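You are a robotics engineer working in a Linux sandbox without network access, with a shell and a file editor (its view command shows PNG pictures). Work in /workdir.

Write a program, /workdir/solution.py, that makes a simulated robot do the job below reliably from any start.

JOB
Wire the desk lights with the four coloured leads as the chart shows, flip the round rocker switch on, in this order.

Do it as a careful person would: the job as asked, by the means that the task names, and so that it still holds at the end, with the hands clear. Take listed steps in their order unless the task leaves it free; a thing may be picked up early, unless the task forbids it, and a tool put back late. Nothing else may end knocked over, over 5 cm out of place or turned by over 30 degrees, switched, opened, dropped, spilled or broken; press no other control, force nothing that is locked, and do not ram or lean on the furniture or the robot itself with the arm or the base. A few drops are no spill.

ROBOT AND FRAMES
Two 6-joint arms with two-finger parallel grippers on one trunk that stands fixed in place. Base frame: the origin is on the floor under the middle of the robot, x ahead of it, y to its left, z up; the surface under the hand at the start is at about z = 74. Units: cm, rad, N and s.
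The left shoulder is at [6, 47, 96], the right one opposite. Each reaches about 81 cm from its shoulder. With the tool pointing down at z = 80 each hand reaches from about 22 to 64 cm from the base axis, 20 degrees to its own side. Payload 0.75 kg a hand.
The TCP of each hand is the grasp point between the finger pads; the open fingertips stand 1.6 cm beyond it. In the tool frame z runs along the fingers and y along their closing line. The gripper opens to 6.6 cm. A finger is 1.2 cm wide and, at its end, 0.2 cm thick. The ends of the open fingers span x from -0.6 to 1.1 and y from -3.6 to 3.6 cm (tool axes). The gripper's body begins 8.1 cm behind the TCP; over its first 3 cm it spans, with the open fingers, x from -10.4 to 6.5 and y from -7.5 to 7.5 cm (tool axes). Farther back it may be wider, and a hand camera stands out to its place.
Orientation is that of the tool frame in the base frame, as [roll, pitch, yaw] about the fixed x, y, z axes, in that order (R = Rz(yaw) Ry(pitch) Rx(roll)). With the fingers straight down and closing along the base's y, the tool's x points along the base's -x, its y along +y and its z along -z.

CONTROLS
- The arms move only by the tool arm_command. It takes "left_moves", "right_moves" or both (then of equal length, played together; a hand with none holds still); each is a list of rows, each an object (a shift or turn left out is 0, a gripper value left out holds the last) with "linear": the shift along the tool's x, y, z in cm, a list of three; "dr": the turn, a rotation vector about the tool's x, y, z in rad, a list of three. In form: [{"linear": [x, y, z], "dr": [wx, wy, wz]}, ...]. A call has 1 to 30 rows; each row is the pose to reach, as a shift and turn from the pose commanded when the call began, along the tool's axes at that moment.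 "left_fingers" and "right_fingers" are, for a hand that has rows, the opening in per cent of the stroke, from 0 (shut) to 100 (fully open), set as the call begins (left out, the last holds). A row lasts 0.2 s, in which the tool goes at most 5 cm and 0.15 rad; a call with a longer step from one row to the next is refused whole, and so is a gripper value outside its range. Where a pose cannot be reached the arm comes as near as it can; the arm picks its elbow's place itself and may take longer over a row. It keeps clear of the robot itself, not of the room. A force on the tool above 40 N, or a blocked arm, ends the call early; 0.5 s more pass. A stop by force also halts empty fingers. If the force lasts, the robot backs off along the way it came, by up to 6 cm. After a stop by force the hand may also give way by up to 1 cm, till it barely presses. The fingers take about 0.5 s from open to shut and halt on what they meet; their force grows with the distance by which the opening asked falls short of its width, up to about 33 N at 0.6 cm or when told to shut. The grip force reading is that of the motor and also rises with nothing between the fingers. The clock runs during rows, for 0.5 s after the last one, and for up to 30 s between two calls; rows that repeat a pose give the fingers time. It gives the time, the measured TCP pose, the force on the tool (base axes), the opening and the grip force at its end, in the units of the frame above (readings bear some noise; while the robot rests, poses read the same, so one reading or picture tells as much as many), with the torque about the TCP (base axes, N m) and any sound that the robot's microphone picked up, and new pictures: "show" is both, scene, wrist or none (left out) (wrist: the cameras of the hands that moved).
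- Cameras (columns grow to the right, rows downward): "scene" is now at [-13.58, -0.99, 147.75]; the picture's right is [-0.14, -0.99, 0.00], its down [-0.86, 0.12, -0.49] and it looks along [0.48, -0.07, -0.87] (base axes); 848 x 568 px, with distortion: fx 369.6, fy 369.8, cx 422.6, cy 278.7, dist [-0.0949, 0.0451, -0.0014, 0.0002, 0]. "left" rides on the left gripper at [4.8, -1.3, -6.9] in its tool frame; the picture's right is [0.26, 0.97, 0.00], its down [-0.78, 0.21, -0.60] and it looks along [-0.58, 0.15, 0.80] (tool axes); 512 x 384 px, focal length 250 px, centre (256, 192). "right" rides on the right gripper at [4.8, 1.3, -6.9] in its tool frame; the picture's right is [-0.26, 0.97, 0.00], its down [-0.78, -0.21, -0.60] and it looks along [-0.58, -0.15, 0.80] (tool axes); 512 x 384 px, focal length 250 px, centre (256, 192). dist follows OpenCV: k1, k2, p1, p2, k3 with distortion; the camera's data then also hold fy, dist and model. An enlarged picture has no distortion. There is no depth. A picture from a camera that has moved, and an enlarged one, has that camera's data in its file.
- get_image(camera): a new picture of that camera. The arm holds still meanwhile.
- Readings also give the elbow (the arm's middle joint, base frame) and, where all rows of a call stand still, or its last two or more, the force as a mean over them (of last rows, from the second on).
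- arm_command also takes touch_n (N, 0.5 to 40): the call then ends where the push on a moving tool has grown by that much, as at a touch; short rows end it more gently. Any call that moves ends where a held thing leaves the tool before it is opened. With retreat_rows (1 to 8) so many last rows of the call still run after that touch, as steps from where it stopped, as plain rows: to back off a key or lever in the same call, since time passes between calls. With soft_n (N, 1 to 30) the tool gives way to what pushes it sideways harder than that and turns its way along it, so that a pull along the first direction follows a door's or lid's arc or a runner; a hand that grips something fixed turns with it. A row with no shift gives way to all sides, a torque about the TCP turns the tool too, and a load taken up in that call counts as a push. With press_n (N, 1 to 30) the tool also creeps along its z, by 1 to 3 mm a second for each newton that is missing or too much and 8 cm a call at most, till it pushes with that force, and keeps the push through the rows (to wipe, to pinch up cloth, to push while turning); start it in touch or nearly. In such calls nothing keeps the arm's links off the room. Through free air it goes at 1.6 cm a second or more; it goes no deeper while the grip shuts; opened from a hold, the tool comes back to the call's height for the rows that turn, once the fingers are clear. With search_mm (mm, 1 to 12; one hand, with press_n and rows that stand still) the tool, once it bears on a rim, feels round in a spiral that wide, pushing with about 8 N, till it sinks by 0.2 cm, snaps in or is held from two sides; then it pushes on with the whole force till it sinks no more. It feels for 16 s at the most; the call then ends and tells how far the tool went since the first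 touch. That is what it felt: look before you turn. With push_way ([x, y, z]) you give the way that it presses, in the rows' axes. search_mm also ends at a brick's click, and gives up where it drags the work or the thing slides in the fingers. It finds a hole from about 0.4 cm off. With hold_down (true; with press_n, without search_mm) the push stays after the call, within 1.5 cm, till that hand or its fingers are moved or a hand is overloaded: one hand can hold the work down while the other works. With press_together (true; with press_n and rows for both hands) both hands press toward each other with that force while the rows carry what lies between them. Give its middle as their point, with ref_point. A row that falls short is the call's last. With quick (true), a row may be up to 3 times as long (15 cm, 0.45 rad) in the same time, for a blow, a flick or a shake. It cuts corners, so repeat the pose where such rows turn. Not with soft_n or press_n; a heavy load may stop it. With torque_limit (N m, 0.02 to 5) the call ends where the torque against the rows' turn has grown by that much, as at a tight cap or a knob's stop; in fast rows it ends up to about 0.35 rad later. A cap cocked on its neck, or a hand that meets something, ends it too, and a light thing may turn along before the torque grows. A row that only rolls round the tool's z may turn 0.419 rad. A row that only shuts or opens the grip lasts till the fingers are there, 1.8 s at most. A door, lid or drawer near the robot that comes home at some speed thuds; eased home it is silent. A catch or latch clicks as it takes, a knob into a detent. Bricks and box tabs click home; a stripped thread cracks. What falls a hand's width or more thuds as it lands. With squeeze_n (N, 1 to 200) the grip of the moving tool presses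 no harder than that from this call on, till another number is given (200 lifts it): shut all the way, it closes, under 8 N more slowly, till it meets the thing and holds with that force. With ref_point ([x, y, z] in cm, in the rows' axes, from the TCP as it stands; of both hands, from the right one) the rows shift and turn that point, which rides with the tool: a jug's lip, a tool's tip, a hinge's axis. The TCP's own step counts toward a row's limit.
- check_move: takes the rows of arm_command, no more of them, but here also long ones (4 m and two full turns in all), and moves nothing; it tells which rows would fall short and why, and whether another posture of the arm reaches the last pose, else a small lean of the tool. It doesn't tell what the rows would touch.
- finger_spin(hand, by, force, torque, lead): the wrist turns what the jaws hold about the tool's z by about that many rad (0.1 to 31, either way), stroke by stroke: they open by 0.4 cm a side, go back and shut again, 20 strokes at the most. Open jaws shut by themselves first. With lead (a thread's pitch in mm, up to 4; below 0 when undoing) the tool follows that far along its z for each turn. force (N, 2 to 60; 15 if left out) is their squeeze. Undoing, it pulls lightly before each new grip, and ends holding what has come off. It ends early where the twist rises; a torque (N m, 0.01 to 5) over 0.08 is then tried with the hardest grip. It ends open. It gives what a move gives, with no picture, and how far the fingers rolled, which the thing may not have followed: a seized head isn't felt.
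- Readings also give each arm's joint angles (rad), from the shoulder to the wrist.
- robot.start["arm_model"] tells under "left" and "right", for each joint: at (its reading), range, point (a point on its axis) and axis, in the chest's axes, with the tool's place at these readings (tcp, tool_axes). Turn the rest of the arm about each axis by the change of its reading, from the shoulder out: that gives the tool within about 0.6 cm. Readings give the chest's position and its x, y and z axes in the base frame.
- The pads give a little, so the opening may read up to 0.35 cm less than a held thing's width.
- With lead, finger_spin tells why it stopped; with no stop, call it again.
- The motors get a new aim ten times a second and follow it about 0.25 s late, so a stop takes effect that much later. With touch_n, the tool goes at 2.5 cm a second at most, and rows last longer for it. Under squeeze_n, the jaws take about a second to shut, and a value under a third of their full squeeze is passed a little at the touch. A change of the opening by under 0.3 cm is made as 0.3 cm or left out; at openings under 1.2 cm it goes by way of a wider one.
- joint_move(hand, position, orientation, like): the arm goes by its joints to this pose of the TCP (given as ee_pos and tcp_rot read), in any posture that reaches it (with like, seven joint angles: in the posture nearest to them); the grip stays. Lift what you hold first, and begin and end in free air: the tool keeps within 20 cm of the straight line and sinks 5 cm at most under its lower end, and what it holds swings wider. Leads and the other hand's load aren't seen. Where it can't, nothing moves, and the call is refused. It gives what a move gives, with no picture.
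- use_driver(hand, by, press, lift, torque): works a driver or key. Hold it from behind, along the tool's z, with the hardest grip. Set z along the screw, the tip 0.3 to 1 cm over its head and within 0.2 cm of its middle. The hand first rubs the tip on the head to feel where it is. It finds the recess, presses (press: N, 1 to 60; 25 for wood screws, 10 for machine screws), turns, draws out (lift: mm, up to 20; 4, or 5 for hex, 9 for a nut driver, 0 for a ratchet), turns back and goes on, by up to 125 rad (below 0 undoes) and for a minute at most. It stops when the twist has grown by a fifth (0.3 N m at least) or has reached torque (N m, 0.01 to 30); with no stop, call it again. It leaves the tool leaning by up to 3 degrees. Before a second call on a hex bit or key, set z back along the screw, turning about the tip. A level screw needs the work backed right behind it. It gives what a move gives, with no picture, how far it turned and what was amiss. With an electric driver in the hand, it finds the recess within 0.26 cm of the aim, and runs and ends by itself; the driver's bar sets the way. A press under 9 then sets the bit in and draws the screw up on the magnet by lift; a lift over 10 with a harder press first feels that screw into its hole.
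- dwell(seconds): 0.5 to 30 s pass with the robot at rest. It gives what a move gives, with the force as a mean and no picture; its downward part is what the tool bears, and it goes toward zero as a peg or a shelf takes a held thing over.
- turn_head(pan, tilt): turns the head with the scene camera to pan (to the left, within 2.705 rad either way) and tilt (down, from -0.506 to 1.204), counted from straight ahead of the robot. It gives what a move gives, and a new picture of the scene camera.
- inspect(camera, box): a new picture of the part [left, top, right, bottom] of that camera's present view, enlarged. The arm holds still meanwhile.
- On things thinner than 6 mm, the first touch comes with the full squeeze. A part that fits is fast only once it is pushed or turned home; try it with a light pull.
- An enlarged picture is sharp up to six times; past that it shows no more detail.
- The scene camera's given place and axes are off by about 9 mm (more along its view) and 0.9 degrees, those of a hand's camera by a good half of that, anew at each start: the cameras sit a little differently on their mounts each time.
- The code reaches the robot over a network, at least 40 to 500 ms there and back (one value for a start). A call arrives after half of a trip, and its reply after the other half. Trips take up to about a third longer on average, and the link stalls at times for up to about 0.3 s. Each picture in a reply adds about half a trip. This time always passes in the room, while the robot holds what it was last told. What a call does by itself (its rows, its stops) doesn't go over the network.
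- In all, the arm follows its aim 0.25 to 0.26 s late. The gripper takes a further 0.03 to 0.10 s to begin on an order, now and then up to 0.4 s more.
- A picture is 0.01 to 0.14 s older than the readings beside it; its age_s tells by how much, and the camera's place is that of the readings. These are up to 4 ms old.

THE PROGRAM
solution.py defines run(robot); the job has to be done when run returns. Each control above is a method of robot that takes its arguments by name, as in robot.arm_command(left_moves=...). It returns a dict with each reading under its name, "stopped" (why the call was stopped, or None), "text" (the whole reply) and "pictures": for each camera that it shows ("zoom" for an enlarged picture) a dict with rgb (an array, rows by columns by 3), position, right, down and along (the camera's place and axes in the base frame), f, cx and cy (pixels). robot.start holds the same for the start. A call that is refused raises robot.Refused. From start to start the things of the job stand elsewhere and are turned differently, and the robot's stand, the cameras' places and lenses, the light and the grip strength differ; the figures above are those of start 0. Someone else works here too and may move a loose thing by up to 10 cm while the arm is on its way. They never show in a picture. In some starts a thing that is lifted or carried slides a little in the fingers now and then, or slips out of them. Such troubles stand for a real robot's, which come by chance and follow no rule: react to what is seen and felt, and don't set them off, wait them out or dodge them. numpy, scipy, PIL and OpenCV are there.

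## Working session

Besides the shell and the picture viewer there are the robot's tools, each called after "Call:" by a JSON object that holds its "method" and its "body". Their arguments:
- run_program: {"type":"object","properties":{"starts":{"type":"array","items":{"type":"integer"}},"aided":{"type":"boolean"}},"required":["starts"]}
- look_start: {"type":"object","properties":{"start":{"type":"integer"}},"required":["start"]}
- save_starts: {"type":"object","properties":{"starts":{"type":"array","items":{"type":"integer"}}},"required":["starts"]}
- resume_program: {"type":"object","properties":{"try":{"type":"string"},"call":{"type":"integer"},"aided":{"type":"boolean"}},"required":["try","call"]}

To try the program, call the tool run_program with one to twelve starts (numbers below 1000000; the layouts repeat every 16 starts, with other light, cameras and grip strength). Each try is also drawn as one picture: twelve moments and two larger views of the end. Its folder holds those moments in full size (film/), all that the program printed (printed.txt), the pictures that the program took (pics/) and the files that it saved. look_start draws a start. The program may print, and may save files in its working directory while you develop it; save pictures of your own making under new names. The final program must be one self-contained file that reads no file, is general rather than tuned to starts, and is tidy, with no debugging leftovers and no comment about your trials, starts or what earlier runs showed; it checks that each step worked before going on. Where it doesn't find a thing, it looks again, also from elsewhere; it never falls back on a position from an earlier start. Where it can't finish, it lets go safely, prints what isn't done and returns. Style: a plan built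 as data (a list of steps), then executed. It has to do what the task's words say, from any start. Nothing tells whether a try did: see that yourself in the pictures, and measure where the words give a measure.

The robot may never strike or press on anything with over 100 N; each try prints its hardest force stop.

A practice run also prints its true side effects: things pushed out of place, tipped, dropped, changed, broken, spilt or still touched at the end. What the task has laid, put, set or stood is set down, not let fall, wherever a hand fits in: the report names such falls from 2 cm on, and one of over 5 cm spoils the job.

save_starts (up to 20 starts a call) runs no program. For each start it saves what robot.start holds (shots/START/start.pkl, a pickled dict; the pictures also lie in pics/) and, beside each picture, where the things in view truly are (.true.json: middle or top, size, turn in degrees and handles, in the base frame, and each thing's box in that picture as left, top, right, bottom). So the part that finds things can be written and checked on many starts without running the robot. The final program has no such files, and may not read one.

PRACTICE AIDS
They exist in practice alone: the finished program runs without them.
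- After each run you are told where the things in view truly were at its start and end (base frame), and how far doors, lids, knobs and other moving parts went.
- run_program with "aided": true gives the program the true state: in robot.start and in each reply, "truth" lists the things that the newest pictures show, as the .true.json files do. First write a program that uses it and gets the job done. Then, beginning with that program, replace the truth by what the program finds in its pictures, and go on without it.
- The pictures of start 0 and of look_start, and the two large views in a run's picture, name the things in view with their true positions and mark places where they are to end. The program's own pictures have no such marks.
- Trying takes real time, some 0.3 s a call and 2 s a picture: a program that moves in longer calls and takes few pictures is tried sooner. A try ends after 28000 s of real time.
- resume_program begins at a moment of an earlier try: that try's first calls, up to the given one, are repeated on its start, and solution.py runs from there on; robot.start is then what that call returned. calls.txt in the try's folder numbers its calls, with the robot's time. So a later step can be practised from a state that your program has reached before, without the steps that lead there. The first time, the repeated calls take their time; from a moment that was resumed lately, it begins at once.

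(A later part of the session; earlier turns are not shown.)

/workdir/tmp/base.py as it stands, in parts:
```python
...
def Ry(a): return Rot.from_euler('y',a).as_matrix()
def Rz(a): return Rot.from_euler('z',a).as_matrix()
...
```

View /workdir/tmp/o.png

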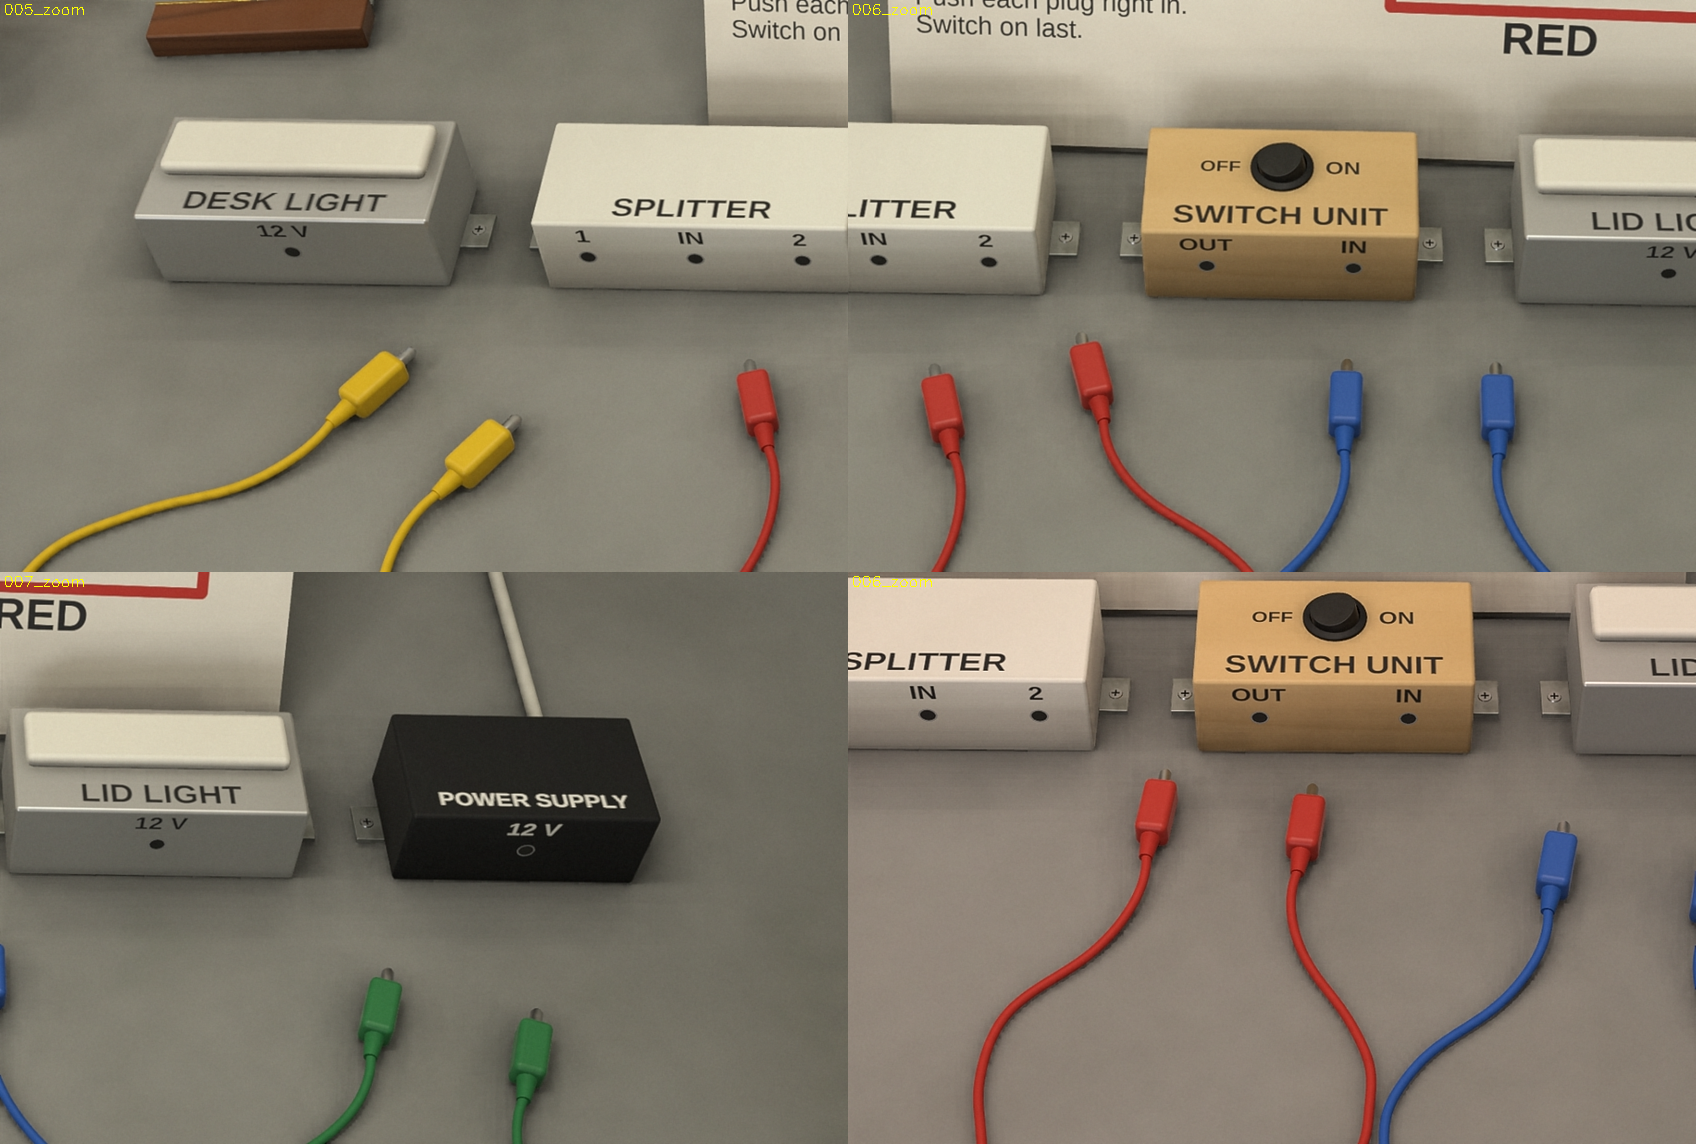

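```bash
cd /workdir; cat > tmp/ba.py <<'E'
import pickle,sys,cv2,numpy as np,itertools
from scipy.spatial.transform import Rotation as Rot
from scipy.optimize import least_squares
from scipy.sparse import lil_matrix
np.set_printoptions(precision=2,suppress=True,linewidth=200)
run=sys.argv[1]
log=pickle.load(open(f'runs/{run}/log.pkl','rb'))
V=[]
for e in log:
    r=e['reply']
    if e['hand'] in r.get('pictures',{}) and e['hand']!='scene':
        p=r['pictures'][e['hand']]
        V.append(dict(h=e['hand'],r=r,cmd=e['cmd'],im=p['rgb'],C=np.array(p['position']),R=Rot.from_matrix(np.array([p['right'],p['down'],p['along']]).T).as_matrix()))
sift=cv2.SIFT_create(contrastThreshold=0.02)
for h in('left','right'):
    mx=np.percentile([cv2.cvtColor(v['im'],cv2.COLOR_RGB2GRAY) for v in V if v['h']==h],75,axis=0)
    m=cv2.erode((mx>80).astype(np.uint8),np.ones((9,9)))
    for v in V:
        if v['h']==h:
            g=cv2.cvtColor(v['im'],cv2.COLOR_RGB2GRAY)
            k,d=sift.detectAndCompute(g,m); d=np.sqrt(d/d.sum(1,keepdims=True))
            v['k']=(np.array([x.pt for x in k])-0.25+0.5-[256,192])/250; v['d']=d
bf=cv2.BFMatcher()
par={}
def find(a):
    while par.setdefault(a,a)!=a:a=par[a]
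    return a
for i,j in itertools.combinations(range(len(V)),2):
    a,b=V[i],V[j]
    if np.linalg.norm(a['C']-b['C'])>22: continue
    ms=[m for m,n in bf.knnMatch(a['d'],b['d'],k=2) if m.distance<0.72*n.distance]
    if len(ms)<10: continue
    p=a['k'][[m.queryIdx for m in ms]];q=b['k'][[m.trainIdx for m in ms]]
    ra=np.c_[p,np.ones(len(p))]@a['R'].T;rb=np.c_[q,np.ones(len(p))]@b['R'].T
    E,inl=cv2.findEssentialMat(p,q,np.eye(3),cv2.RANSAC,0.999,1.0/250)
    if inl is None or inl.sum()<10: continue
    for m,o in zip(ms,inl.ravel()):
        if o: par[find((i,m.queryIdx))]=find((j,m.trainIdx))
T={}
for a in list(par): T.setdefault(find(a),[]).append(a)
T=[t for t in T.values() if len(t)>=4 and len({i for i,_ in t})==len(t)]
def tri(obs):
    A=np.zeros((3,3));b=np.zeros(3)
    for C,d in obs:
        d=d/np.linalg.norm(d);P=np.eye(3)-np.outer(d,d);A+=P;b+=P@C
    return np.linalg.solve(A,b)
X=[];O=[]
for t in T:
    x=tri([(V[i]['C'],V[i]['R']@np.r_[V[i]['k'][k],1]) for i,k in t])
    if 35<x[0]<85 and 68<x[2]<105:
        for i,k in t:O.append((i,len(X),*V[i]['k'][k]))
        X.append(x)
# plug anchors from the truth
truth={}
for v in V:
    for t in v['r']['truth']:
        if 'plug' in t['name']: truth[tuple(t['centre'])]=t
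X=np.array(X);O=np.array(O);print(len(V),len(X),len(O),len(truth))
C0=np.array([v['C'] for v in V]);R0=np.array([v['R'] for v in V]);n=len(V)
def solve(O,X,dc,wp):
    ci=O[:,0].astype(int);pi=O[:,1].astype(int)
    import scipy.sparse as sp, scipy.sparse.linalg as sl
    for it in range(25):
        R=Rot.from_rotvec(dc[:,3:]).as_matrix()@R0;C=C0+dc[:,:3]
        D=X[pi]-C[ci];P=np.einsum('nji,nj->ni',R[ci],D)
        r=(P[:,:2]/P[:,2:]-O[:,2:])*250
        Jp=np.zeros((len(O),2,3));Jp[:,0,0]=Jp[:,1,1]=250/P[:,2];Jp[:,:,2]=-250*P[:,:2]/P[:,2:]**2
        JX=np.einsum('nij,nkj->nik',Jp,R[ci])
        JR=np.cross(JX,D[:,None,:])
        e=np.linalg.norm(r,axis=1);s=max(0.7,8*0.75**it);w=1/np.sqrt(1+(e/s)**2)/s
        J=np.concatenate([-JX,JR,JX],2)*w[:,None,None]
        cols=np.concatenate([ci[:,None]*6+np.arange(6),6*n+pi[:,None]*3+np.arange(3)],1)
        rows=np.arange(2*len(O)).reshape(-1,2)
        Jm=sp.coo_matrix((J.ravel(),(np.repeat(rows.ravel(),9),np.repeat(cols[:,None,:],2,1).ravel())),shape=(2*len(O),6*n+3*len(X))).tocsr()
        pw=np.r_[np.tile([wp]*3+[wp*15]*3,n),np.full(3*len(X),1e-3)]**2
        g=Jm.T@(r*w[:,None]).ravel()+pw*np.r_[dc.ravel(),np.zeros(3*len(X))]
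        H=(Jm.T@Jm+sp.diags(pw+np.r_[np.zeros(6*n),np.full(3*len(X),1e-2)])).tocsc()
        d=-sl.spsolve(H,g)
        dd=d[:6*n].reshape(-1,6);dc[:,:3]+=dd[:,:3];dc[:,3:]=(Rot.from_rotvec(dd[:,3:])*Rot.from_rotvec(dc[:,3:])).as_rotvec();X=X+d[6*n:].reshape(-1,3)
    print('median err',np.median(e),(e<1.5).mean())
    return X,dc,e
dc=np.zeros((n,6));X,dc,e=solve(O,X,dc,0.5)
for i,v in enumerate(V):
    v['Ct']=C0[i]+dc[i,:3];v['Rt']=Rot.from_rotvec(dc[i,3:]).as_matrix()@R0[i];v['n']=int(((O[:,0]==i)&(e<1.5)).sum())
    print(v['h'],v['n'],v['C'],dc[i,:3],np.degrees(dc[i,3:]))
    del v['d']
pickle.dump(dict(V=V,X=X,O=O,e=e,truth=truth),open(f'tmp/ba_{run}.pkl','wb'))
E
time python3 tmp/ba.py 004_start0; time python3 tmp/ba.py 004_start9
```

```text
60 385 2678 8
median err 0.26302862051178344 0.8491411501120238
right 23 [ 31.55 -29.9   87.77] [0.48 0.43 0.41] [-0.71  0.56 -0.47]
right 15 [ 33.59 -26.84  89.33] [0.7  0.31 0.25] [-0.49 -0.35 -1.07]
right 16 [ 30.28 -27.99  89.96] [ 0.82  0.18 -0.05] [-0.63 -0.08 -0.5 ]
right 13 [ 28.35 -29.86  93.03] [ 0.79 -0.07  0.13] [ 0.07  0.86 -0.02]
right 15 [ 35.81 -28.54  92.12] [0.3  0.14 0.2 ] [-0.52  0.48 -0.38]
right 29 [ 30.68 -24.99  90.83] [0.44 0.43 0.47] [-0.57  1.26 -1.12]
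right 11 [ 26.65 -19.26  89.51] [0.46 0.47 0.96] [-0.43  0.61 -1.18]
right 32 [ 31.36 -23.01  93.16] [0.45 0.16 0.35] [-0.65  0.43 -0.43]
right 27 [ 28.81 -22.3   93.48] [0.57 0.14 0.38] [-0.81  0.37 -0.41]
right 57 [ 27.28 -25.35  92.19] [0.49 0.29 0.67] [ 0.13  1.12 -1.08]
right 64 [ 27.59 -16.83  90.4 ] [0.28 0.02 0.85] [ 0.17  0.34 -0.62]
right 49 [ 29.46 -15.39  94.75] [0.36 0.19 0.35] [-0.75 -0.26 -0.52]
right 27 [ 34.37 -11.49  90.82] [0.31 0.16 0.52] [-0.23  0.04 -0.82]
right 50 [ 33.28 -10.08  90.99] [0.37 0.21 0.57] [ 0.14 -0.4  -0.94]
right 13 [ 34.57 -13.24  93.23] [0.48 0.32 0.49] [-1.19 -0.16 -0.74]
right 19 [33.81 -5.59 90.24] [0.3  0.05 0.66] [-0.93  0.22 -0.77]
right 59 [26.79 -7.17 87.82] [0.19 0.4  0.8 ] [-0.16  0.5  -1.25]
right 72 [33.94 -4.8  93.43] [0.11 0.4  0.56] [-0.37 -0.21 -0.78]
right 24 [36.56 -5.93 89.77] [0.17 0.4  0.55] [-1.26  0.29 -0.43]
right 30 [32.26 -7.24 87.82] [0.28 0.34 0.49] [-0.02  0.12 -1.15]
right 66 [31.88  2.58 92.97] [0.16 0.21 0.54] [-0.54 -0.05 -1.13]
right 30 [28.05  0.01 87.76] [0.22 0.35 0.78] [-0.73  0.11 -0.67]
right 88 [34.67 -0.65 92.15] [-0.06  0.43  0.53] [-0.74  0.89 -1.01]
right 30 [33.67  1.04 87.33] [0.12 0.39 0.66] [-0.42 -0.18 -0.59]
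right 58 [30.77  0.54 87.05] [0.08 0.54 0.62] [-0.32  0.27 -1.3 ]
right 37 [36.82  2.83 89.91] [-0.    0.44  0.38] [-1.06 -0.   -0.97]
right 36 [28.96  2.38 87.14] [0.   0.35 0.7 ] [-0.41  0.86 -0.37]
right 77 [32.4   6.62 91.27] [-0.02  0.23  0.62] [-0.58  0.59 -0.85]
right 97 [27.53  8.55 92.68] [0.1  0.27 0.87] [ 0.33  0.58 -1.4 ]
right 99 [28.74  6.01 83.86] [-0.3   0.5   1.03] [ 0.39  0.25 -1.38]
left 4 [35.22 27.64 89.22] [-1.31  0.48  0.39] [ 1.3   2.24 -3.63]
left 7 [34.76 27.8  92.02] [ 0.25  0.09 -0.02] [ 2.43  1.98 -3.05]
left 3 [30.46 30.49 86.49] [-0.64 -0.17  0.85] [ 0.47  3.12 -2.86]
left 7 [32.84 31.34 89.63] [-0.46  0.24 -0.6 ] [ 2.3   0.71 -3.44]
left 4 [27.45 29.77 90.43] [-0.18  0.28 -0.11] [ 2.27  1.17 -3.7 ]
left 29 [27.79 21.03 93.92] [-0.61 -0.06 -0.3 ] [ 2.37  0.14 -2.59]
left 10 [28.74 20.04 87.89] [-0.69 -0.06 -0.46] [ 1.88  0.15 -2.75]
left 32 [27.15 20.51 87.14] [-0.66 -0.52 -0.64] [ 2.52 -0.04 -2.84]
left 8 [34.39 19.95 90.12] [-0.1   0.41 -0.09] [ 1.04 -0.65 -3.85]
left 22 [28.57 19.91 87.43] [-0.55 -0.17 -0.58] [ 2.45 -0.46 -2.74]
left 55 [28.98 10.51 92.07] [-0.02 -0.34 -0.48] [ 2.29 -0.59 -1.73]
left 15 [32.09 14.21 88.68] [-0.61 -0.17 -0.86] [ 2.79 -0.89 -2.36]
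left 21 [29.73 10.58 89.92] [-0.16 -0.14 -0.53] [ 1.74 -0.32 -2.47]
left 15 [34.14  8.81 85.4 ] [-0.18 -0.31 -0.27] [ 1.8  -0.15 -1.74]
left 24 [28.74 10.17 88.43] [-0.11 -0.15 -0.73] [ 2.02 -1.11 -2.31]
left 45 [34.67  8.75 86.71] [-0.48 -0.4  -0.77] [ 2.76 -0.72 -1.97]
left 46 [31.78  5.34 83.8 ] [-0.04 -0.61 -0.53] [ 2.04 -0.89 -2.42]
left 20 [34.5  10.26 88.58] [-0.98 -0.5  -0.91] [ 2.8  -0.88 -1.94]
left 22 [34.21  6.98 89.59] [-0.37 -0.29 -1.08] [ 2.56 -0.49 -2.09]
left 56 [29.26  6.8  90.46] [-0.15 -0.53 -0.77] [ 2.42 -0.82 -1.86]
left 45 [35.66  2.14 94.11] [-0.43 -0.53 -0.96] [ 2.7  -1.38 -1.13]
left 74 [32.4  -4.02 88.7 ] [ 0.16 -0.48 -0.65] [ 2.17 -1.48 -1.33]
left 58 [25.94 -0.32 84.11] [-0.14 -0.92 -0.5 ] [ 1.79 -1.38 -1.52]
left 39 [31.31 -0.69 93.19] [-0.45 -0.39 -1.23] [ 2.21 -2.16 -1.1 ]
left 44 [29.76  1.58 93.28] [-0.25 -0.71 -0.87] [ 2.79 -1.2  -1.72]
left 51 [28.14 -6.52 90.26] [-0.05 -0.63 -0.67] [ 2.   -1.35 -1.06]
left 57 [29.2  -6.83 88.05] [ 0.04 -0.39 -0.66] [ 1.97 -1.55 -1.49]
left 61 [28.33 -6.76 88.99] [ 0.02 -0.53 -0.76] [ 2.08 -1.65 -0.7 ]
left 89 [33.07 -9.32 91.5 ] [ 0.3  -0.56 -0.6 ] [ 2.3  -1.27 -0.22]
left 48 [28.24 -6.09 88.78] [ 0.04 -0.7  -0.85] [ 2.32 -1.94 -1.3 ]
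60 477 3174 8
median err 0.2567099378905201 0.8544423440453687
right 43 [ 31.54 -29.9   87.75] [0.75 0.78 0.19] [-2.05  2.13  1.72]
right 27 [ 33.63 -26.71  89.35] [ 1.27 -0.25  0.26] [-3.28  0.77  0.38]
right 34 [ 30.51 -27.81  89.93] [ 1.06 -0.07  0.07] [-1.91  2.28  2.2 ]
right 29 [ 28.3  -29.4   92.88] [1.12 0.01 0.04] [-1.92  2.03  1.73]
right 26 [ 35.81 -28.36  92.16] [0.71 0.73 0.11] [-2.48  2.7   1.34]
right 44 [ 30.75 -25.01  90.87] [0.86 0.64 0.19] [-2.18  2.13  1.75]
right 24 [ 26.73 -19.1   89.59] [ 1.41 -0.56  0.35] [-2.87  0.12  0.75]
right 51 [ 31.28 -22.74  93.22] [1.1  0.1  0.01] [-2.64  1.75  1.45]
right 42 [ 28.69 -22.15  93.45] [ 0.81  0.5  -0.03] [-2.61  1.75  1.52]
right 59 [ 27.18 -25.04  92.05] [1.29 0.47 0.37] [-3.01  1.36  0.68]
right 61 [ 27.64 -16.63  90.56] [1.57 0.   0.15] [-3.06 -0.04  0.44]
right 48 [ 29.57 -15.16  94.82] [ 0.85  0.4  -0.22] [-3.07  1.17  1.26]
right 41 [ 34.42 -11.15  90.79] [ 1.22 -0.6   0.02] [-3.23  0.37  0.29]
right 48 [33.29 -9.73 90.91] [ 1.3  -0.52  0.17] [-3.16  0.15  0.35]
right 30 [ 34.54 -13.12  93.07] [ 0.98 -0.37 -0.24] [-3.22  0.74  0.71]
right 34 [33.75 -5.38 90.39] [ 0.92 -0.69 -0.33] [-3.42  0.55  0.8 ]
right 82 [26.8  -6.94 87.76] [ 1.29 -0.02  0.07] [-3.32  0.24  0.33]
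right 74 [34.11 -4.67 93.26] [ 1.16 -0.34 -0.15] [-3.32  0.52  0.27]
right 22 [36.71 -5.73 89.54] [ 0.48 -0.52 -0.83] [-3.37 -0.7   1.08]
right 32 [32.15 -7.22 87.59] [ 1.25 -0.35 -0.06] [-3.2   0.16  0.4 ]
right 58 [31.75  2.77 92.95] [ 1.21 -0.47 -0.43] [-3.36  0.15  0.27]
right 44 [28.14  0.1  87.83] [ 1.14 -0.5  -0.21] [-3.47  0.41  0.62]
right 101 [34.69 -0.41 92.53] [ 0.98  0.1  -0.4 ] [-3.32  0.56  0.46]
right 50 [33.64  1.08 87.17] [ 0.94 -0.38 -0.36] [-3.28  0.53  0.6 ]
right 77 [30.72  0.7  86.91] [ 1.11 -0.18 -0.16] [-3.3   0.32  0.39]
right 49 [36.54  3.17 89.73] [ 0.61 -0.1  -0.88] [-3.84  1.13  0.6 ]
right 45 [28.57  2.65 86.93] [ 1.   -0.12 -0.36] [-3.24  0.51  1.06]
right 76 [32.46  6.7  91.12] [ 1.1  -0.47 -0.56] [-3.42  0.26  0.34]
right 106 [27.51  8.83 92.49] [ 1.37 -0.66 -0.34] [-3.17 -0.19 -0.05]
right 93 [28.8   6.21 83.37] [ 1.47 -0.54  0.31] [-2.97 -0.48 -0.37]
left 1 [35.34 27.65 89.44] [-0.65 -0.33 -0.21] [-1.18  2.57 -0.43]
left 21 [34.81 27.87 92.36] [-1.25 -0.22 -0.27] [ 4.64 -0.43 -6.76]
left 26 [30.45 30.71 86.57] [-1.4  -0.36  0.24] [ 2.73  0.34 -7.91]
left 45 [33.08 31.41 89.63] [-1.22 -0.27 -0.07] [ 4.06  0.15 -7.25]
left 8 [27.57 29.75 90.61] [-1.24 -0.44  0.15] [ 4.   -0.06 -7.22]
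left 44 [27.87 21.03 93.59] [-1.    0.59  0.26] [ 2.28 -0.74 -8.27]
left 27 [28.9  20.05 87.94] [-1.13  0.07  0.37] [ 2.69 -0.19 -7.79]
left 43 [27.1  20.61 87.22] [-1.17  0.34 -0.08] [ 3.31 -1.33 -8.17]
left 23 [34.41 19.86 90.24] [-1.05 -0.55  0.02] [ 5.05 -0.66 -5.83]
left 18 [28.46 20.02 87.63] [-1.19 -0.28  0.36] [ 3.2  -0.45 -7.21]
left 87 [28.91 10.56 92.31] [-0.91  0.21 -0.13] [ 3.98 -1.71 -6.55]
left 16 [32.03 14.35 88.62] [-1.02  0.3   0.25] [ 2.34 -0.7  -7.54]
left 30 [29.89 10.66 89.9 ] [-1.07  0.23  0.09] [ 2.97 -0.87 -7.39]
left 55 [34.27  8.92 85.39] [-1.13 -0.06  0.07] [ 4.48 -1.33 -6.66]
left 43 [28.82 10.44 88.26] [-1.   -0.16  0.17] [ 3.6  -1.22 -6.91]
left 30 [34.82  8.78 86.57] [-1.07  0.38  0.17] [ 3.54 -1.39 -6.71]
left 60 [31.74  5.25 83.64] [-1.14 -0.22  0.14] [ 4.43 -2.36 -6.17]
left 13 [34.74 10.37 88.68] [-0.85  0.4  -0.22] [ 1.82 -1.9  -7.29]
left 25 [34.18  6.99 89.44] [-1.15  0.1   0.03] [ 2.66 -1.16 -6.88]
left 52 [29.14  6.91 90.39] [-1.09  0.13  0.15] [ 3.54 -1.68 -6.61]
left 22 [35.59  1.98 94.13] [-1.16  0.61 -0.03] [ 3.54 -2.12 -6.13]
left 88 [32.38 -4.04 88.72] [-1.27  0.19  0.21] [ 4.24 -1.97 -5.82]
left 31 [25.97 -0.2  83.87] [-0.69  0.07  0.1 ] [ 4.17 -3.24 -5.45]
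left 20 [31.28 -0.62 93.17] [-0.97  0.71  0.43] [ 2.71 -1.25 -6.09]
left 32 [29.59  1.6  92.95] [-1.02  0.66  0.08] [ 2.88 -2.22 -6.74]
left 39 [27.97 -6.29 90.31] [-1.13  0.52  0.13] [ 3.51 -2.56 -5.86]
left 87 [29.13 -6.81 87.97] [-1.09  0.24  0.18] [ 3.71 -2.13 -5.66]
left 58 [28.35 -6.87 88.9 ] [-1.    0.38  0.33] [ 3.67 -1.84 -5.45]
left 95 [33.09 -9.37 91.66] [-1.27  0.29  0.09] [ 4.7  -2.16 -4.23]
left 23 [28.24 -6.06 88.59] [-1.13  0.39  0.27] [ 3.49 -2.4  -5.89]
real	0m19.565s
user	0m18.083s
sys	0m1.374s

real	0m25.424s
user	0m23.670s
sys	0m1.594s
```

```bash
cd /workdir; cat > tmp/fit1.py <<'E'
import pickle,sys,numpy as np
from scipy.spatial.transform import Rotation as Rot
from scipy.optimize import least_squares
exec(open('tmp/base.py').read())
def fk(h,q):
    sg=-1 if h=='left' else 1
    R1=Rz(sg*q[0])@Ry(q[1]);p=np.array([6,-47*sg,96.])+R1@[5.955,0,30]
    R2=R1@Ry(q[3]);p=p+R2@[0,0,30]
    R=R2@Rz(sg*q[4])@Ry(q[5])@Rz(sg*q[6])
    return p+19.97*R[:,2],R
run=sys.argv[1]
B=pickle.load(open(f'tmp/ba_{run}.pkl','rb'));V=[v for v in B['V'] if v['n']>=20]
for v in V:
    h=v['h'];r=v['r'];p=np.array(r[h+'_ee_pos']);R=Rot.from_euler('xyz',r[h+'_tcp_rot']).as_matrix()
    v['q']=np.array(r[h+'_joint angles']);v['m']=(R.T@(v['C']-p),R.T@v['R'])
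    a,b=fk(h,v['q']);v['chk']=np.r_[a-p,np.degrees(Rot.from_matrix(b@R.T).as_rotvec())]
print(np.abs([v['chk'] for v in V]).max(0))
J=[0,1,3,4,5,6]
def res(x):
    out=[];G=Rot.from_rotvec(x[24:27]).as_matrix();c=np.array([45,0,80.])
    for v in V:
        o=12*(v['h']=='left');q=v['q'].copy();q[J]+=x[o:o+6]
        p,R=fk(v['h'],q);C=p+R@(v['m'][0]+x[o+6:o+9]);Rc=R@Rot.from_rotvec(x[o+9:o+12]).as_matrix()@v['m'][1]
        Ct=c+(1+x[30])*G@(v['Ct']-c)+x[27:30]
        out.append(np.r_[Ct-C,np.degrees(Rot.from_matrix(G@v['Rt']@Rc.T).as_rotvec())/3])
    return np.array(out)
pr=np.r_[np.tile([.08]*6+[.5]*3+[.02]*3,2),[.1]*3,[2]*3,.02]
s=least_squares(lambda x:np.r_[res(x).ravel()/0.15,x/pr],np.zeros(31),loss='soft_l1')
x=s.x
for o in(0,12):print('joint deg',np.degrees(x[o:o+6]),'mount',x[o+6:o+9],np.degrees(x[o+9:o+12]))
print(np.degrees(x[24:27]),x[27:31])
for v,r in zip(V,res(x)):print(v['h'],v['n'],r[:3],r[3:]*3,'   q',v['q'][J],'F',v['r'][v['h']+'_force'])
print(np.std(res(x),0)*[1,1,1,3,3,3])
E
python3 tmp/fit1.py 004_start0; python3 tmp/fit1.py 004_start9
```

```text
[0.07 0.07 0.1  0.15 0.19 0.23]
joint deg [ 0.24 -0.13 -0.2  -1.01  0.46  2.25] mount [-0.37  0.03 -0.1 ] [ 0.9  -0.41  0.07]
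joint deg [ 1.04  0.19 -0.21 -3.2   0.27 -0.09] mount [-0.15 -0.52  0.96] [-0.23  0.13  0.19]
[-0.37 -1.03 -0.96] [ 0.37 -0.47  0.09 -0.  ]
right 23 [-0.04  0.12  0.09] [-0.09 -0.1   0.04]    q [ 0.49  0.24  2.18  0.2   0.53 -0.06] F [-2.2, -1.2, 1.1]
right 29 [-0.02  0.13 -0.05] [-0.34  0.44 -0.57]    q [0.6  0.13 2.22 0.24 0.38 0.21] F [2.8, 2.0, -2.2]
right 32 [-0.11  0.03 -0.08] [-0.09 -0.2   0.25]    q [ 0.65  0.12  2.12 -0.06  0.55  0.72] F [0.3, -0.3, -3.1]
right 27 [ 0.1  -0.06 -0.01] [ 0.12 -0.31  0.06]    q [0.67 0.16 2.06 0.21 0.72 0.29] F [-2.3, -2.4, -0.6]
right 57 [0.02 0.08 0.07] [ 0.04  0.6  -0.42]    q [ 0.73 -0.03  2.35 -0.37  0.3   0.79] F [3.2, 2.9, -1.3]
right 64 [-0.05 -0.24  0.25] [0.12 0.11 0.19]    q [ 0.94  0.2   2.11 -0.66  0.48  1.31] F [-1.7, -3.2, 0.9]
right 49 [ 0.02 -0.11 -0.14] [ 0.22 -0.43 -0.05]    q [0.83 0.32 1.76 0.1  0.92 0.37] F [-2.4, -3.3, 0.4]
right 27 [-0.02 -0.02 -0.04] [-0.13 -0.52  0.02]    q [ 0.89  0.38  1.82 -0.54  0.67  1.74] F [-2.1, -2.6, 0.9]
right 50 [ 0.02 -0.07 -0.01] [ 0.16 -0.37  0.03]    q [ 0.95  0.44  1.7  -0.55  0.84  1.52] F [-2.2, -3.5, 0.7]
right 59 [0.05 0.02 0.08] [-0.18  0.37 -0.43]    q [ 1.06  0.47  1.76 -0.41  0.61  1.2 ] F [1.6, 4.4, -1.7]
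right 72 [-0.16  0.08 -0.02] [ 0.08 -0.26  0.2 ]    q [ 0.96  0.56  1.38 -0.32  1.01  1.24] F [-3.0, -5.1, 0.5]
right 24 [-0.09  0.13  0.04] [-0.67 -0.37  0.41]    q [ 0.85  0.6   1.47 -0.12  0.82  1.31] F [1.0, 0.3, 1.9]
right 30 [ 0.06  0.   -0.14] [ 0.08 -0.15 -0.19]    q [ 0.97  0.54  1.64 -0.44  0.72  1.37] F [3.5, 4.4, -2.8]
right 66 [-0.01 -0.1  -0.21] [-0.18 -0.05  0.02]    q [ 1.05  0.75  1.06 -0.24  1.14  1.26] F [-3.2, -5.8, 0.3]
right 30 [0.19 0.08 0.09] [-0.11 -0.17  0.07]    q [ 1.07  0.68  1.39 -0.18  0.89  1.35] F [3.0, 5.8, -1.1]
right 88 [-0.18  0.05 -0.13] [-0.28  0.5  -0.09]    q [ 0.96  0.68  1.25 -0.1   0.81  0.84] F [-0.8, -1.7, -0.4]
right 30 [ 0.03 -0.    0.21] [ 0.5  -0.33  0.42]    q [ 0.98  0.89  0.99 -0.1   1.15  1.03] F [-3.7, -6.2, 0.3]
right 58 [ 0.07  0.1  -0.01] [ 0.06  0.34 -0.37]    q [ 1.06  0.79  1.2  -0.26  0.94  0.96] F [3.4, 7.3, -2.2]
right 37 [ 0.01 -0.12 -0.09] [-0.12 -0.11  0.06]    q [0.93 1.09 0.54 0.11 1.33 0.62] F [-5.5, -7.1, 1.1]
right 36 [ 0.11 -0.09  0.1 ] [0.22 0.51 0.41]    q [1.05 0.79 1.22 0.03 0.81 0.76] F [4.0, 6.3, -1.2]
right 77 [-0.04 -0.05 -0.13] [-0.11  0.06  0.27]    q [ 1.06  0.86  0.93 -0.17  1.04  1.32] F [-3.2, -8.2, -0.2]
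right 97 [0.13 0.02 0.06] [ 0.5   0.54 -0.14]    q [ 1.2   0.9   0.8  -0.36  1.26  1.41] F [-3.0, -7.9, 0.1]
right 99 [-0.11  0.06  0.12] [-0.16  0.39 -0.36]    q [ 1.2   0.9   1.11 -0.66  0.95  1.58] F [0.0, 1.1, 0.6]
left 29 [-0.1   0.36  0.31] [-0.32  0.37 -0.17]    q [0.71 0.11 2.13 0.17 0.67 0.66] F [-1.9, 2.0, 0.5]
left 32 [-0.03  0.03 -0.12] [0.26 0.03 0.09]    q [ 0.78  0.23  2.24 -0.13  0.31  0.96] F [3.1, -3.2, -2.4]
left 22 [-0.08  0.09  0.05] [ 0.1  -0.28 -0.  ]    q [ 0.78  0.3   2.09 -0.15  0.59  0.99] F [-1.0, -1.4, 2.1]
left 55 [-0.03  0.09  0.11] [-0.09  0.42  0.16]    q [ 1.    0.37  1.76 -0.43  0.89  1.39] F [-2.7, 2.6, 0.4]
left 21 [0.02 0.05 0.26] [-0.68  0.41 -0.32]    q [ 0.94  0.44  1.73 -0.23  0.93  1.4 ] F [2.0, -3.4, -2.4]
left 24 [ 0.    0.13 -0.07] [-0.14 -0.26 -0.15]    q [ 0.98  0.45  1.77 -0.33  0.87  1.52] F [2.8, -3.8, -2.5]
left 45 [-0.01  0.    0.08] [0.16 0.1  0.21]    q [ 0.89  0.63  1.51 -0.19  0.76  0.68] F [-3.6, 3.0, 1.1]
left 46 [ 0.07  0.04 -0.07] [-0.03 -0.11 -0.07]    q [ 1.03  0.62  1.69 -0.74  0.62  1.92] F [2.6, -3.7, -2.7]
left 20 [-0.11 -0.13  0.01] [ 0.08 -0.16  0.21]    q [0.79 0.64 1.47 0.27 0.92 0.23] F [-3.3, 4.2, -0.3]
left 22 [-0.01 -0.05 -0.03] [ 0.05  0.23 -0.29]    q [ 0.86  0.64  1.41 -0.02  1.05  1.1 ] F [-1.3, 0.2, -1.5]
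left 56 [ 0.14 -0.07  0.01] [-0.09  0.13  0.16]    q [ 0.98  0.48  1.65 -0.19  0.78  1.12] F [3.5, -4.3, -1.0]
left 45 [-0.06  0.04  0.02] [ 0.02 -0.12 -0.  ]    q [ 0.92  0.72  1.09 -0.    1.06  0.55] F [-3.6, 5.0, -0.8]
left 74 [-0.01 -0.04  0.  ] [ 0.02 -0.2   0.01]    q [ 1.1   0.81  1.1  -0.44  1.08  1.7 ] F [-2.8, 5.7, 1.0]
left 58 [ 0.11 -0.08 -0.07] [-0.09 -0.05  0.39]    q [ 1.21  0.71  1.48 -0.74  0.72  1.41] F [2.8, -6.4, -4.2]
left 39 [ 0.07  0.08 -0.31] [-0.23 -0.66 -0.25]    q [ 1.02  0.87  0.84 -0.02  1.38  0.63] F [-4.4, 6.6, -0.8]
left 44 [ 0.17 -0.14 -0.04] [ 0.22  0.13 -0.02]    q [1.   0.62 1.32 0.02 0.96 0.79] F [3.6, -6.1, 0.1]
left 51 [-0.05 -0.07  0.08] [-0.17  0.23  0.07]    q [ 1.14  0.85  0.98 -0.24  1.09  1.26] F [-3.6, 6.7, -0.3]
left 57 [-0.08  0.    0.03] [-0.11 -0.2  -0.45]    q [ 1.15  0.92  0.92 -0.33  1.23  1.62] F [-3.2, 7.2, 0.6]
left 61 [ 0.02 -0.06  0.03] [ 0.06 -0.09  0.18]    q [ 1.16  0.94  0.83 -0.3   1.28  1.35] F [-3.1, 6.8, 0.2]
left 89 [-0.07 -0.07 -0.12] [0.11 0.22 0.1 ]    q [ 1.16  1.02  0.61 -0.56  1.3   1.57] F [-3.8, 9.5, 0.3]
left 48 [ 0.11 -0.15 -0.06] [ 0.23 -0.54 -0.02]    q [ 1.13  0.85  1.04 -0.2   1.05  1.35] F [4.3, -7.7, -1.5]
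[0.09 0.1  0.12 0.23 0.32 0.24]
[0.07 0.09 0.08 0.18 0.16 0.16]
joint deg [ 0.2   0.19  0.16 -1.39  2.21  0.47] mount [-1.01  0.07  0.69] [-0.22 -0.   -0.06]
joint deg [ 1.36  0.66 -0.38 -3.24  1.85 -4.44] mount [ 0.43 -0.24 -0.43] [ 0.38 -0.31  0.26]
[ 0.72 -0.29 -0.52] [ 0.14 -0.12 -0.53  0.02]
right 43 [-0.01  0.01 -0.09] [ 0.13 -0.23  0.06]    q [ 0.48  0.24  2.18  0.19  0.53 -0.05] F [-2.6, -2.0, 0.4]
right 27 [ 0.02  0.1  -0.03] [-0.07 -0.   -0.25]    q [ 0.62  0.15  2.24 -0.69  0.5   1.63] F [1.3, -0.1, -2.8]
right 34 [ 0.15 -0.38  0.03] [0.55 0.21 0.7 ]    q [0.52 0.18 2.18 0.08 0.65 0.5 ] F [-2.7, -1.2, 0.1]
right 29 [ 0.06 -0.17 -0.03] [ 0.68 -0.08  0.44]    q [ 0.51 -0.07  2.39  0.01  0.44  0.74] F [3.1, 1.5, 0.0]
right 26 [-0.1   0.34  0.12] [-0.52  0.44 -0.3 ]    q [0.39 0.21 2.06 0.27 0.66 0.4 ] F [-3.8, -0.8, -0.4]
right 44 [-0.03  0.01 -0.  ] [0.02 0.07 0.01]    q [0.59 0.13 2.22 0.24 0.38 0.19] F [4.2, 2.1, -2.3]
right 24 [-0.12 -0.07  0.15] [0.24 0.16 0.17]    q [ 0.91  0.14  2.26 -0.67  0.51  1.89] F [-1.7, -2.3, 0.7]
right 51 [ 0.06 -0.09 -0.01] [0.27 0.1  0.19]    q [ 0.66  0.12  2.12 -0.07  0.55  0.73] F [-0.2, -0.8, -2.7]
right 42 [-0.1   0.05  0.08] [ 0.07 -0.22  0.06]    q [0.68 0.16 2.07 0.21 0.72 0.29] F [-2.8, -2.6, 0.3]
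right 59 [-0.04  0.03  0.07] [ 0.16  0.32 -0.21]    q [ 0.74 -0.02  2.35 -0.39  0.31  0.81] F [3.9, 2.9, -1.7]
right 61 [ 0.08 -0.11 -0.11] [ 0.15 -0.12  0.01]    q [ 0.94  0.2   2.11 -0.65  0.48  1.3 ] F [-2.1, -2.6, 1.1]
right 48 [ 0.01 -0.03  0.01] [ 0.1  -0.23  0.02]    q [0.83 0.32 1.76 0.1  0.92 0.37] F [-3.0, -3.0, -1.1]
right 41 [ 0.04 -0.1  -0.01] [-0.08  0.26 -0.03]    q [ 0.89  0.38  1.81 -0.55  0.67  1.74] F [-2.1, -3.3, 0.6]
right 48 [-0.   -0.06  0.  ] [ 0.01  0.15 -0.  ]    q [ 0.95  0.44  1.69 -0.56  0.84  1.54] F [-2.7, -4.2, 0.5]
right 30 [-0.04 -0.02 -0.07] [ 0.   -0.17 -0.03]    q [ 0.81  0.39  1.69 -0.21  0.91  1.22] F [1.9, 1.2, -2.7]
right 34 [-0.    0.01  0.12] [-0.05 -0.21  0.01]    q [ 0.92  0.58  1.49 -0.16  0.94  1.44] F [-3.2, -4.0, 0.3]
right 82 [-0.02  0.12  0.08] [-0.05  0.01 -0.2 ]    q [ 1.06  0.48  1.76 -0.41  0.62  1.19] F [2.3, 3.8, -3.2]
right 74 [-0.02  0.07  0.01] [-0.04  0.18 -0.01]    q [ 0.96  0.57  1.38 -0.32  1.01  1.25] F [-3.1, -4.5, 1.3]
right 22 [-0.42  0.04 -0.44] [-0.18 -1.66  0.36]    q [ 0.85  0.61  1.46 -0.11  0.82  1.31] F [0.6, 1.6, 1.5]
right 32 [-0.02 -0.   -0.05] [-0.04 -0.   -0.04]    q [ 0.97  0.54  1.65 -0.45  0.71  1.37] F [4.0, 5.1, -1.3]
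right 58 [ 0.03  0.01 -0.07] [-0.09 -0.03  0.05]    q [ 1.06  0.75  1.06 -0.24  1.14  1.26] F [-3.0, -5.4, 0.5]
right 44 [0.01 0.07 0.09] [-0.17  0.15 -0.12]    q [ 1.07  0.68  1.39 -0.18  0.9   1.34] F [3.5, 6.9, -2.3]
right 101 [ 0.04  0.06 -0.05] [-0.03 -0.33 -0.2 ]    q [ 0.96  0.67  1.24 -0.11  0.82  0.83] F [-1.9, -3.0, 0.0]
right 50 [0.05 0.02 0.01] [ 0.01 -0.05  0.01]    q [ 0.98  0.89  1.   -0.1   1.15  1.03] F [-4.4, -6.6, 0.1]
right 77 [0.   0.09 0.1 ] [ 0.18 -0.05  0.02]    q [ 1.06  0.79  1.2  -0.25  0.95  0.96] F [3.8, 7.5, -2.4]
right 49 [-0.1  -0.11 -0.26] [-0.37  0.3  -0.13]    q [0.93 1.09 0.54 0.11 1.34 0.62] F [-5.7, -7.0, 0.0]
right 45 [ 0.06 -0.03  0.02] [ 0.09 -0.1   0.04]    q [1.06 0.79 1.23 0.02 0.81 0.78] F [3.8, 6.9, -2.6]
right 76 [ 0.01  0.05 -0.06] [-0.14 -0.01 -0.01]    q [ 1.06  0.87  0.93 -0.17  1.04  1.32] F [-3.2, -7.7, -0.5]
right 106 [0.03 0.01 0.01] [0.01 0.08 0.12]    q [ 1.2   0.91  0.79 -0.37  1.27  1.41] F [-2.3, -7.7, -0.1]
right 93 [0.11 0.02 0.07] [-0.09  0.18 -0.37]    q [ 1.2   0.92  1.1  -0.66  0.95  1.58] F [0.9, 3.1, 0.5]
left 21 [-0.04 -0.05 -0.04] [-0.05 -0.19 -0.01]    q [ 0.54  0.08  2.21 -0.41  0.41  1.02] F [3.6, -2.2, -0.8]
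left 26 [-0.13 -0.19  0.14] [ 0.17 -0.02  0.28]    q [0.47 0.19 2.32 0.05 0.36 0.39] F [0.5, 0.0, 1.7]
left 45 [-0.05 -0.19  0.03] [ 0.03 -0.07  0.09]    q [ 0.47  0.1   2.3  -0.23  0.3   0.51] F [-0.1, -0.7, -2.5]
left 44 [0.14 0.44 0.24] [-0.2   0.33 -0.6 ]    q [0.71 0.12 2.13 0.17 0.65 0.67] F [-2.8, 1.3, 0.1]
left 27 [-0.01  0.11  0.21] [-0.27  0.2  -0.2 ]    q [ 0.78  0.29  2.08 -0.2   0.65  1.13] F [-2.1, 2.6, 0.8]
left 43 [ 0.05  0.35 -0.14] [ 0.04 -0.22 -0.45]    q [ 0.79  0.23  2.25 -0.14  0.31  0.98] F [2.3, -2.0, -3.2]
left 23 [-0.07 -0.23  0.01] [-0.   -0.05  0.37]    q [ 0.82  0.28  2.   -0.79  0.75  1.68] F [-1.7, 3.4, 0.7]
left 87 [-0.01  0.14 -0.3 ] [-0.02 -0.3  -0.15]    q [ 1.    0.36  1.77 -0.43  0.89  1.39] F [-3.5, 4.3, 0.4]
left 30 [-0.03  0.22 -0.09] [-0.31  0.03 -0.44]    q [ 0.94  0.44  1.73 -0.23  0.93  1.4 ] F [3.7, -4.2, -2.0]
left 55 [ 0.01  0.22 -0.14] [ 0.05 -0.07 -0.18]    q [ 0.95  0.58  1.67 -0.62  0.81  1.8 ] F [-1.2, 3.3, 1.6]
left 43 [-0.02 -0.17  0.  ] [-0.03 -0.27  0.07]    q [ 0.98  0.45  1.78 -0.33  0.86  1.52] F [2.5, -3.6, -2.5]
left 30 [ 0.05 -0.07  0.03] [-0.17 -0.23  0.27]    q [ 0.89  0.64  1.5  -0.2   0.76  0.68] F [-2.4, 2.4, 0.9]
left 60 [ 0.01 -0.12  0.05] [-0.13 -0.02  0.12]    q [ 1.03  0.62  1.69 -0.74  0.62  1.92] F [2.8, -3.5, -3.1]
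left 25 [ 0.12 -0.07 -0.16] [-0.05 -0.24  0.17]    q [ 0.87  0.64  1.41 -0.02  1.05  1.1 ] F [0.2, 0.4, -1.8]
left 52 [ 0.01 -0.17  0.02] [0.16 0.07 0.22]    q [ 0.99  0.48  1.66 -0.2   0.77  1.13] F [2.0, -5.3, -2.0]
left 22 [-0.03  0.01 -0.06] [ 0.3  -0.19  0.09]    q [ 0.93  0.72  1.08 -0.01  1.06  0.56] F [-3.6, 4.5, -0.2]
left 88 [-0.07  0.12 -0.  ] [ 0.    0.08 -0.33]    q [ 1.1   0.81  1.1  -0.44  1.09  1.69] F [-2.7, 5.7, 0.5]
left 31 [ 0.16 -0.25 -0.22] [ 0.03 -0.08  0.3 ]    q [ 1.21  0.71  1.49 -0.75  0.72  1.42] F [2.8, -6.5, -2.9]
left 20 [-0.03  0.1   0.16] [ 0.13  0.27 -0.04]    q [ 1.02  0.87  0.86 -0.02  1.38  0.63] F [-3.7, 6.8, -0.3]
left 32 [0.02 0.07 0.01] [ 0.02  0.05 -0.08]    q [1.   0.62 1.33 0.02 0.95 0.8 ] F [3.7, -7.1, -0.9]
left 39 [-0.03  0.02 -0.  ] [-0.03  0.12 -0.01]    q [ 1.15  0.83  1.01 -0.25  1.07  1.28] F [-1.6, 6.1, 0.3]
left 87 [ 0.   -0.02 -0.07] [-0.02 -0.06  0.02]    q [ 1.16  0.92  0.92 -0.34  1.23  1.63] F [-2.6, 6.9, -0.7]
left 58 [ 0.07 -0.    0.09] [0.08 0.08 0.04]    q [ 1.16  0.95  0.82 -0.31  1.29  1.35] F [-3.6, 8.1, 0.7]
left 95 [-0.06  0.01 -0.03] [ 0.01  0.11 -0.19]    q [ 1.16  1.02  0.6  -0.55  1.31  1.56] F [-3.3, 9.3, 0.2]
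left 23 [-0.   -0.04  0.12] [0.05 0.13 0.25]    q [ 1.13  0.85  1.04 -0.21  1.05  1.35] F [3.7, -8.2, -1.5]
[0.08 0.14 0.12 0.19 0.28 0.23]
```

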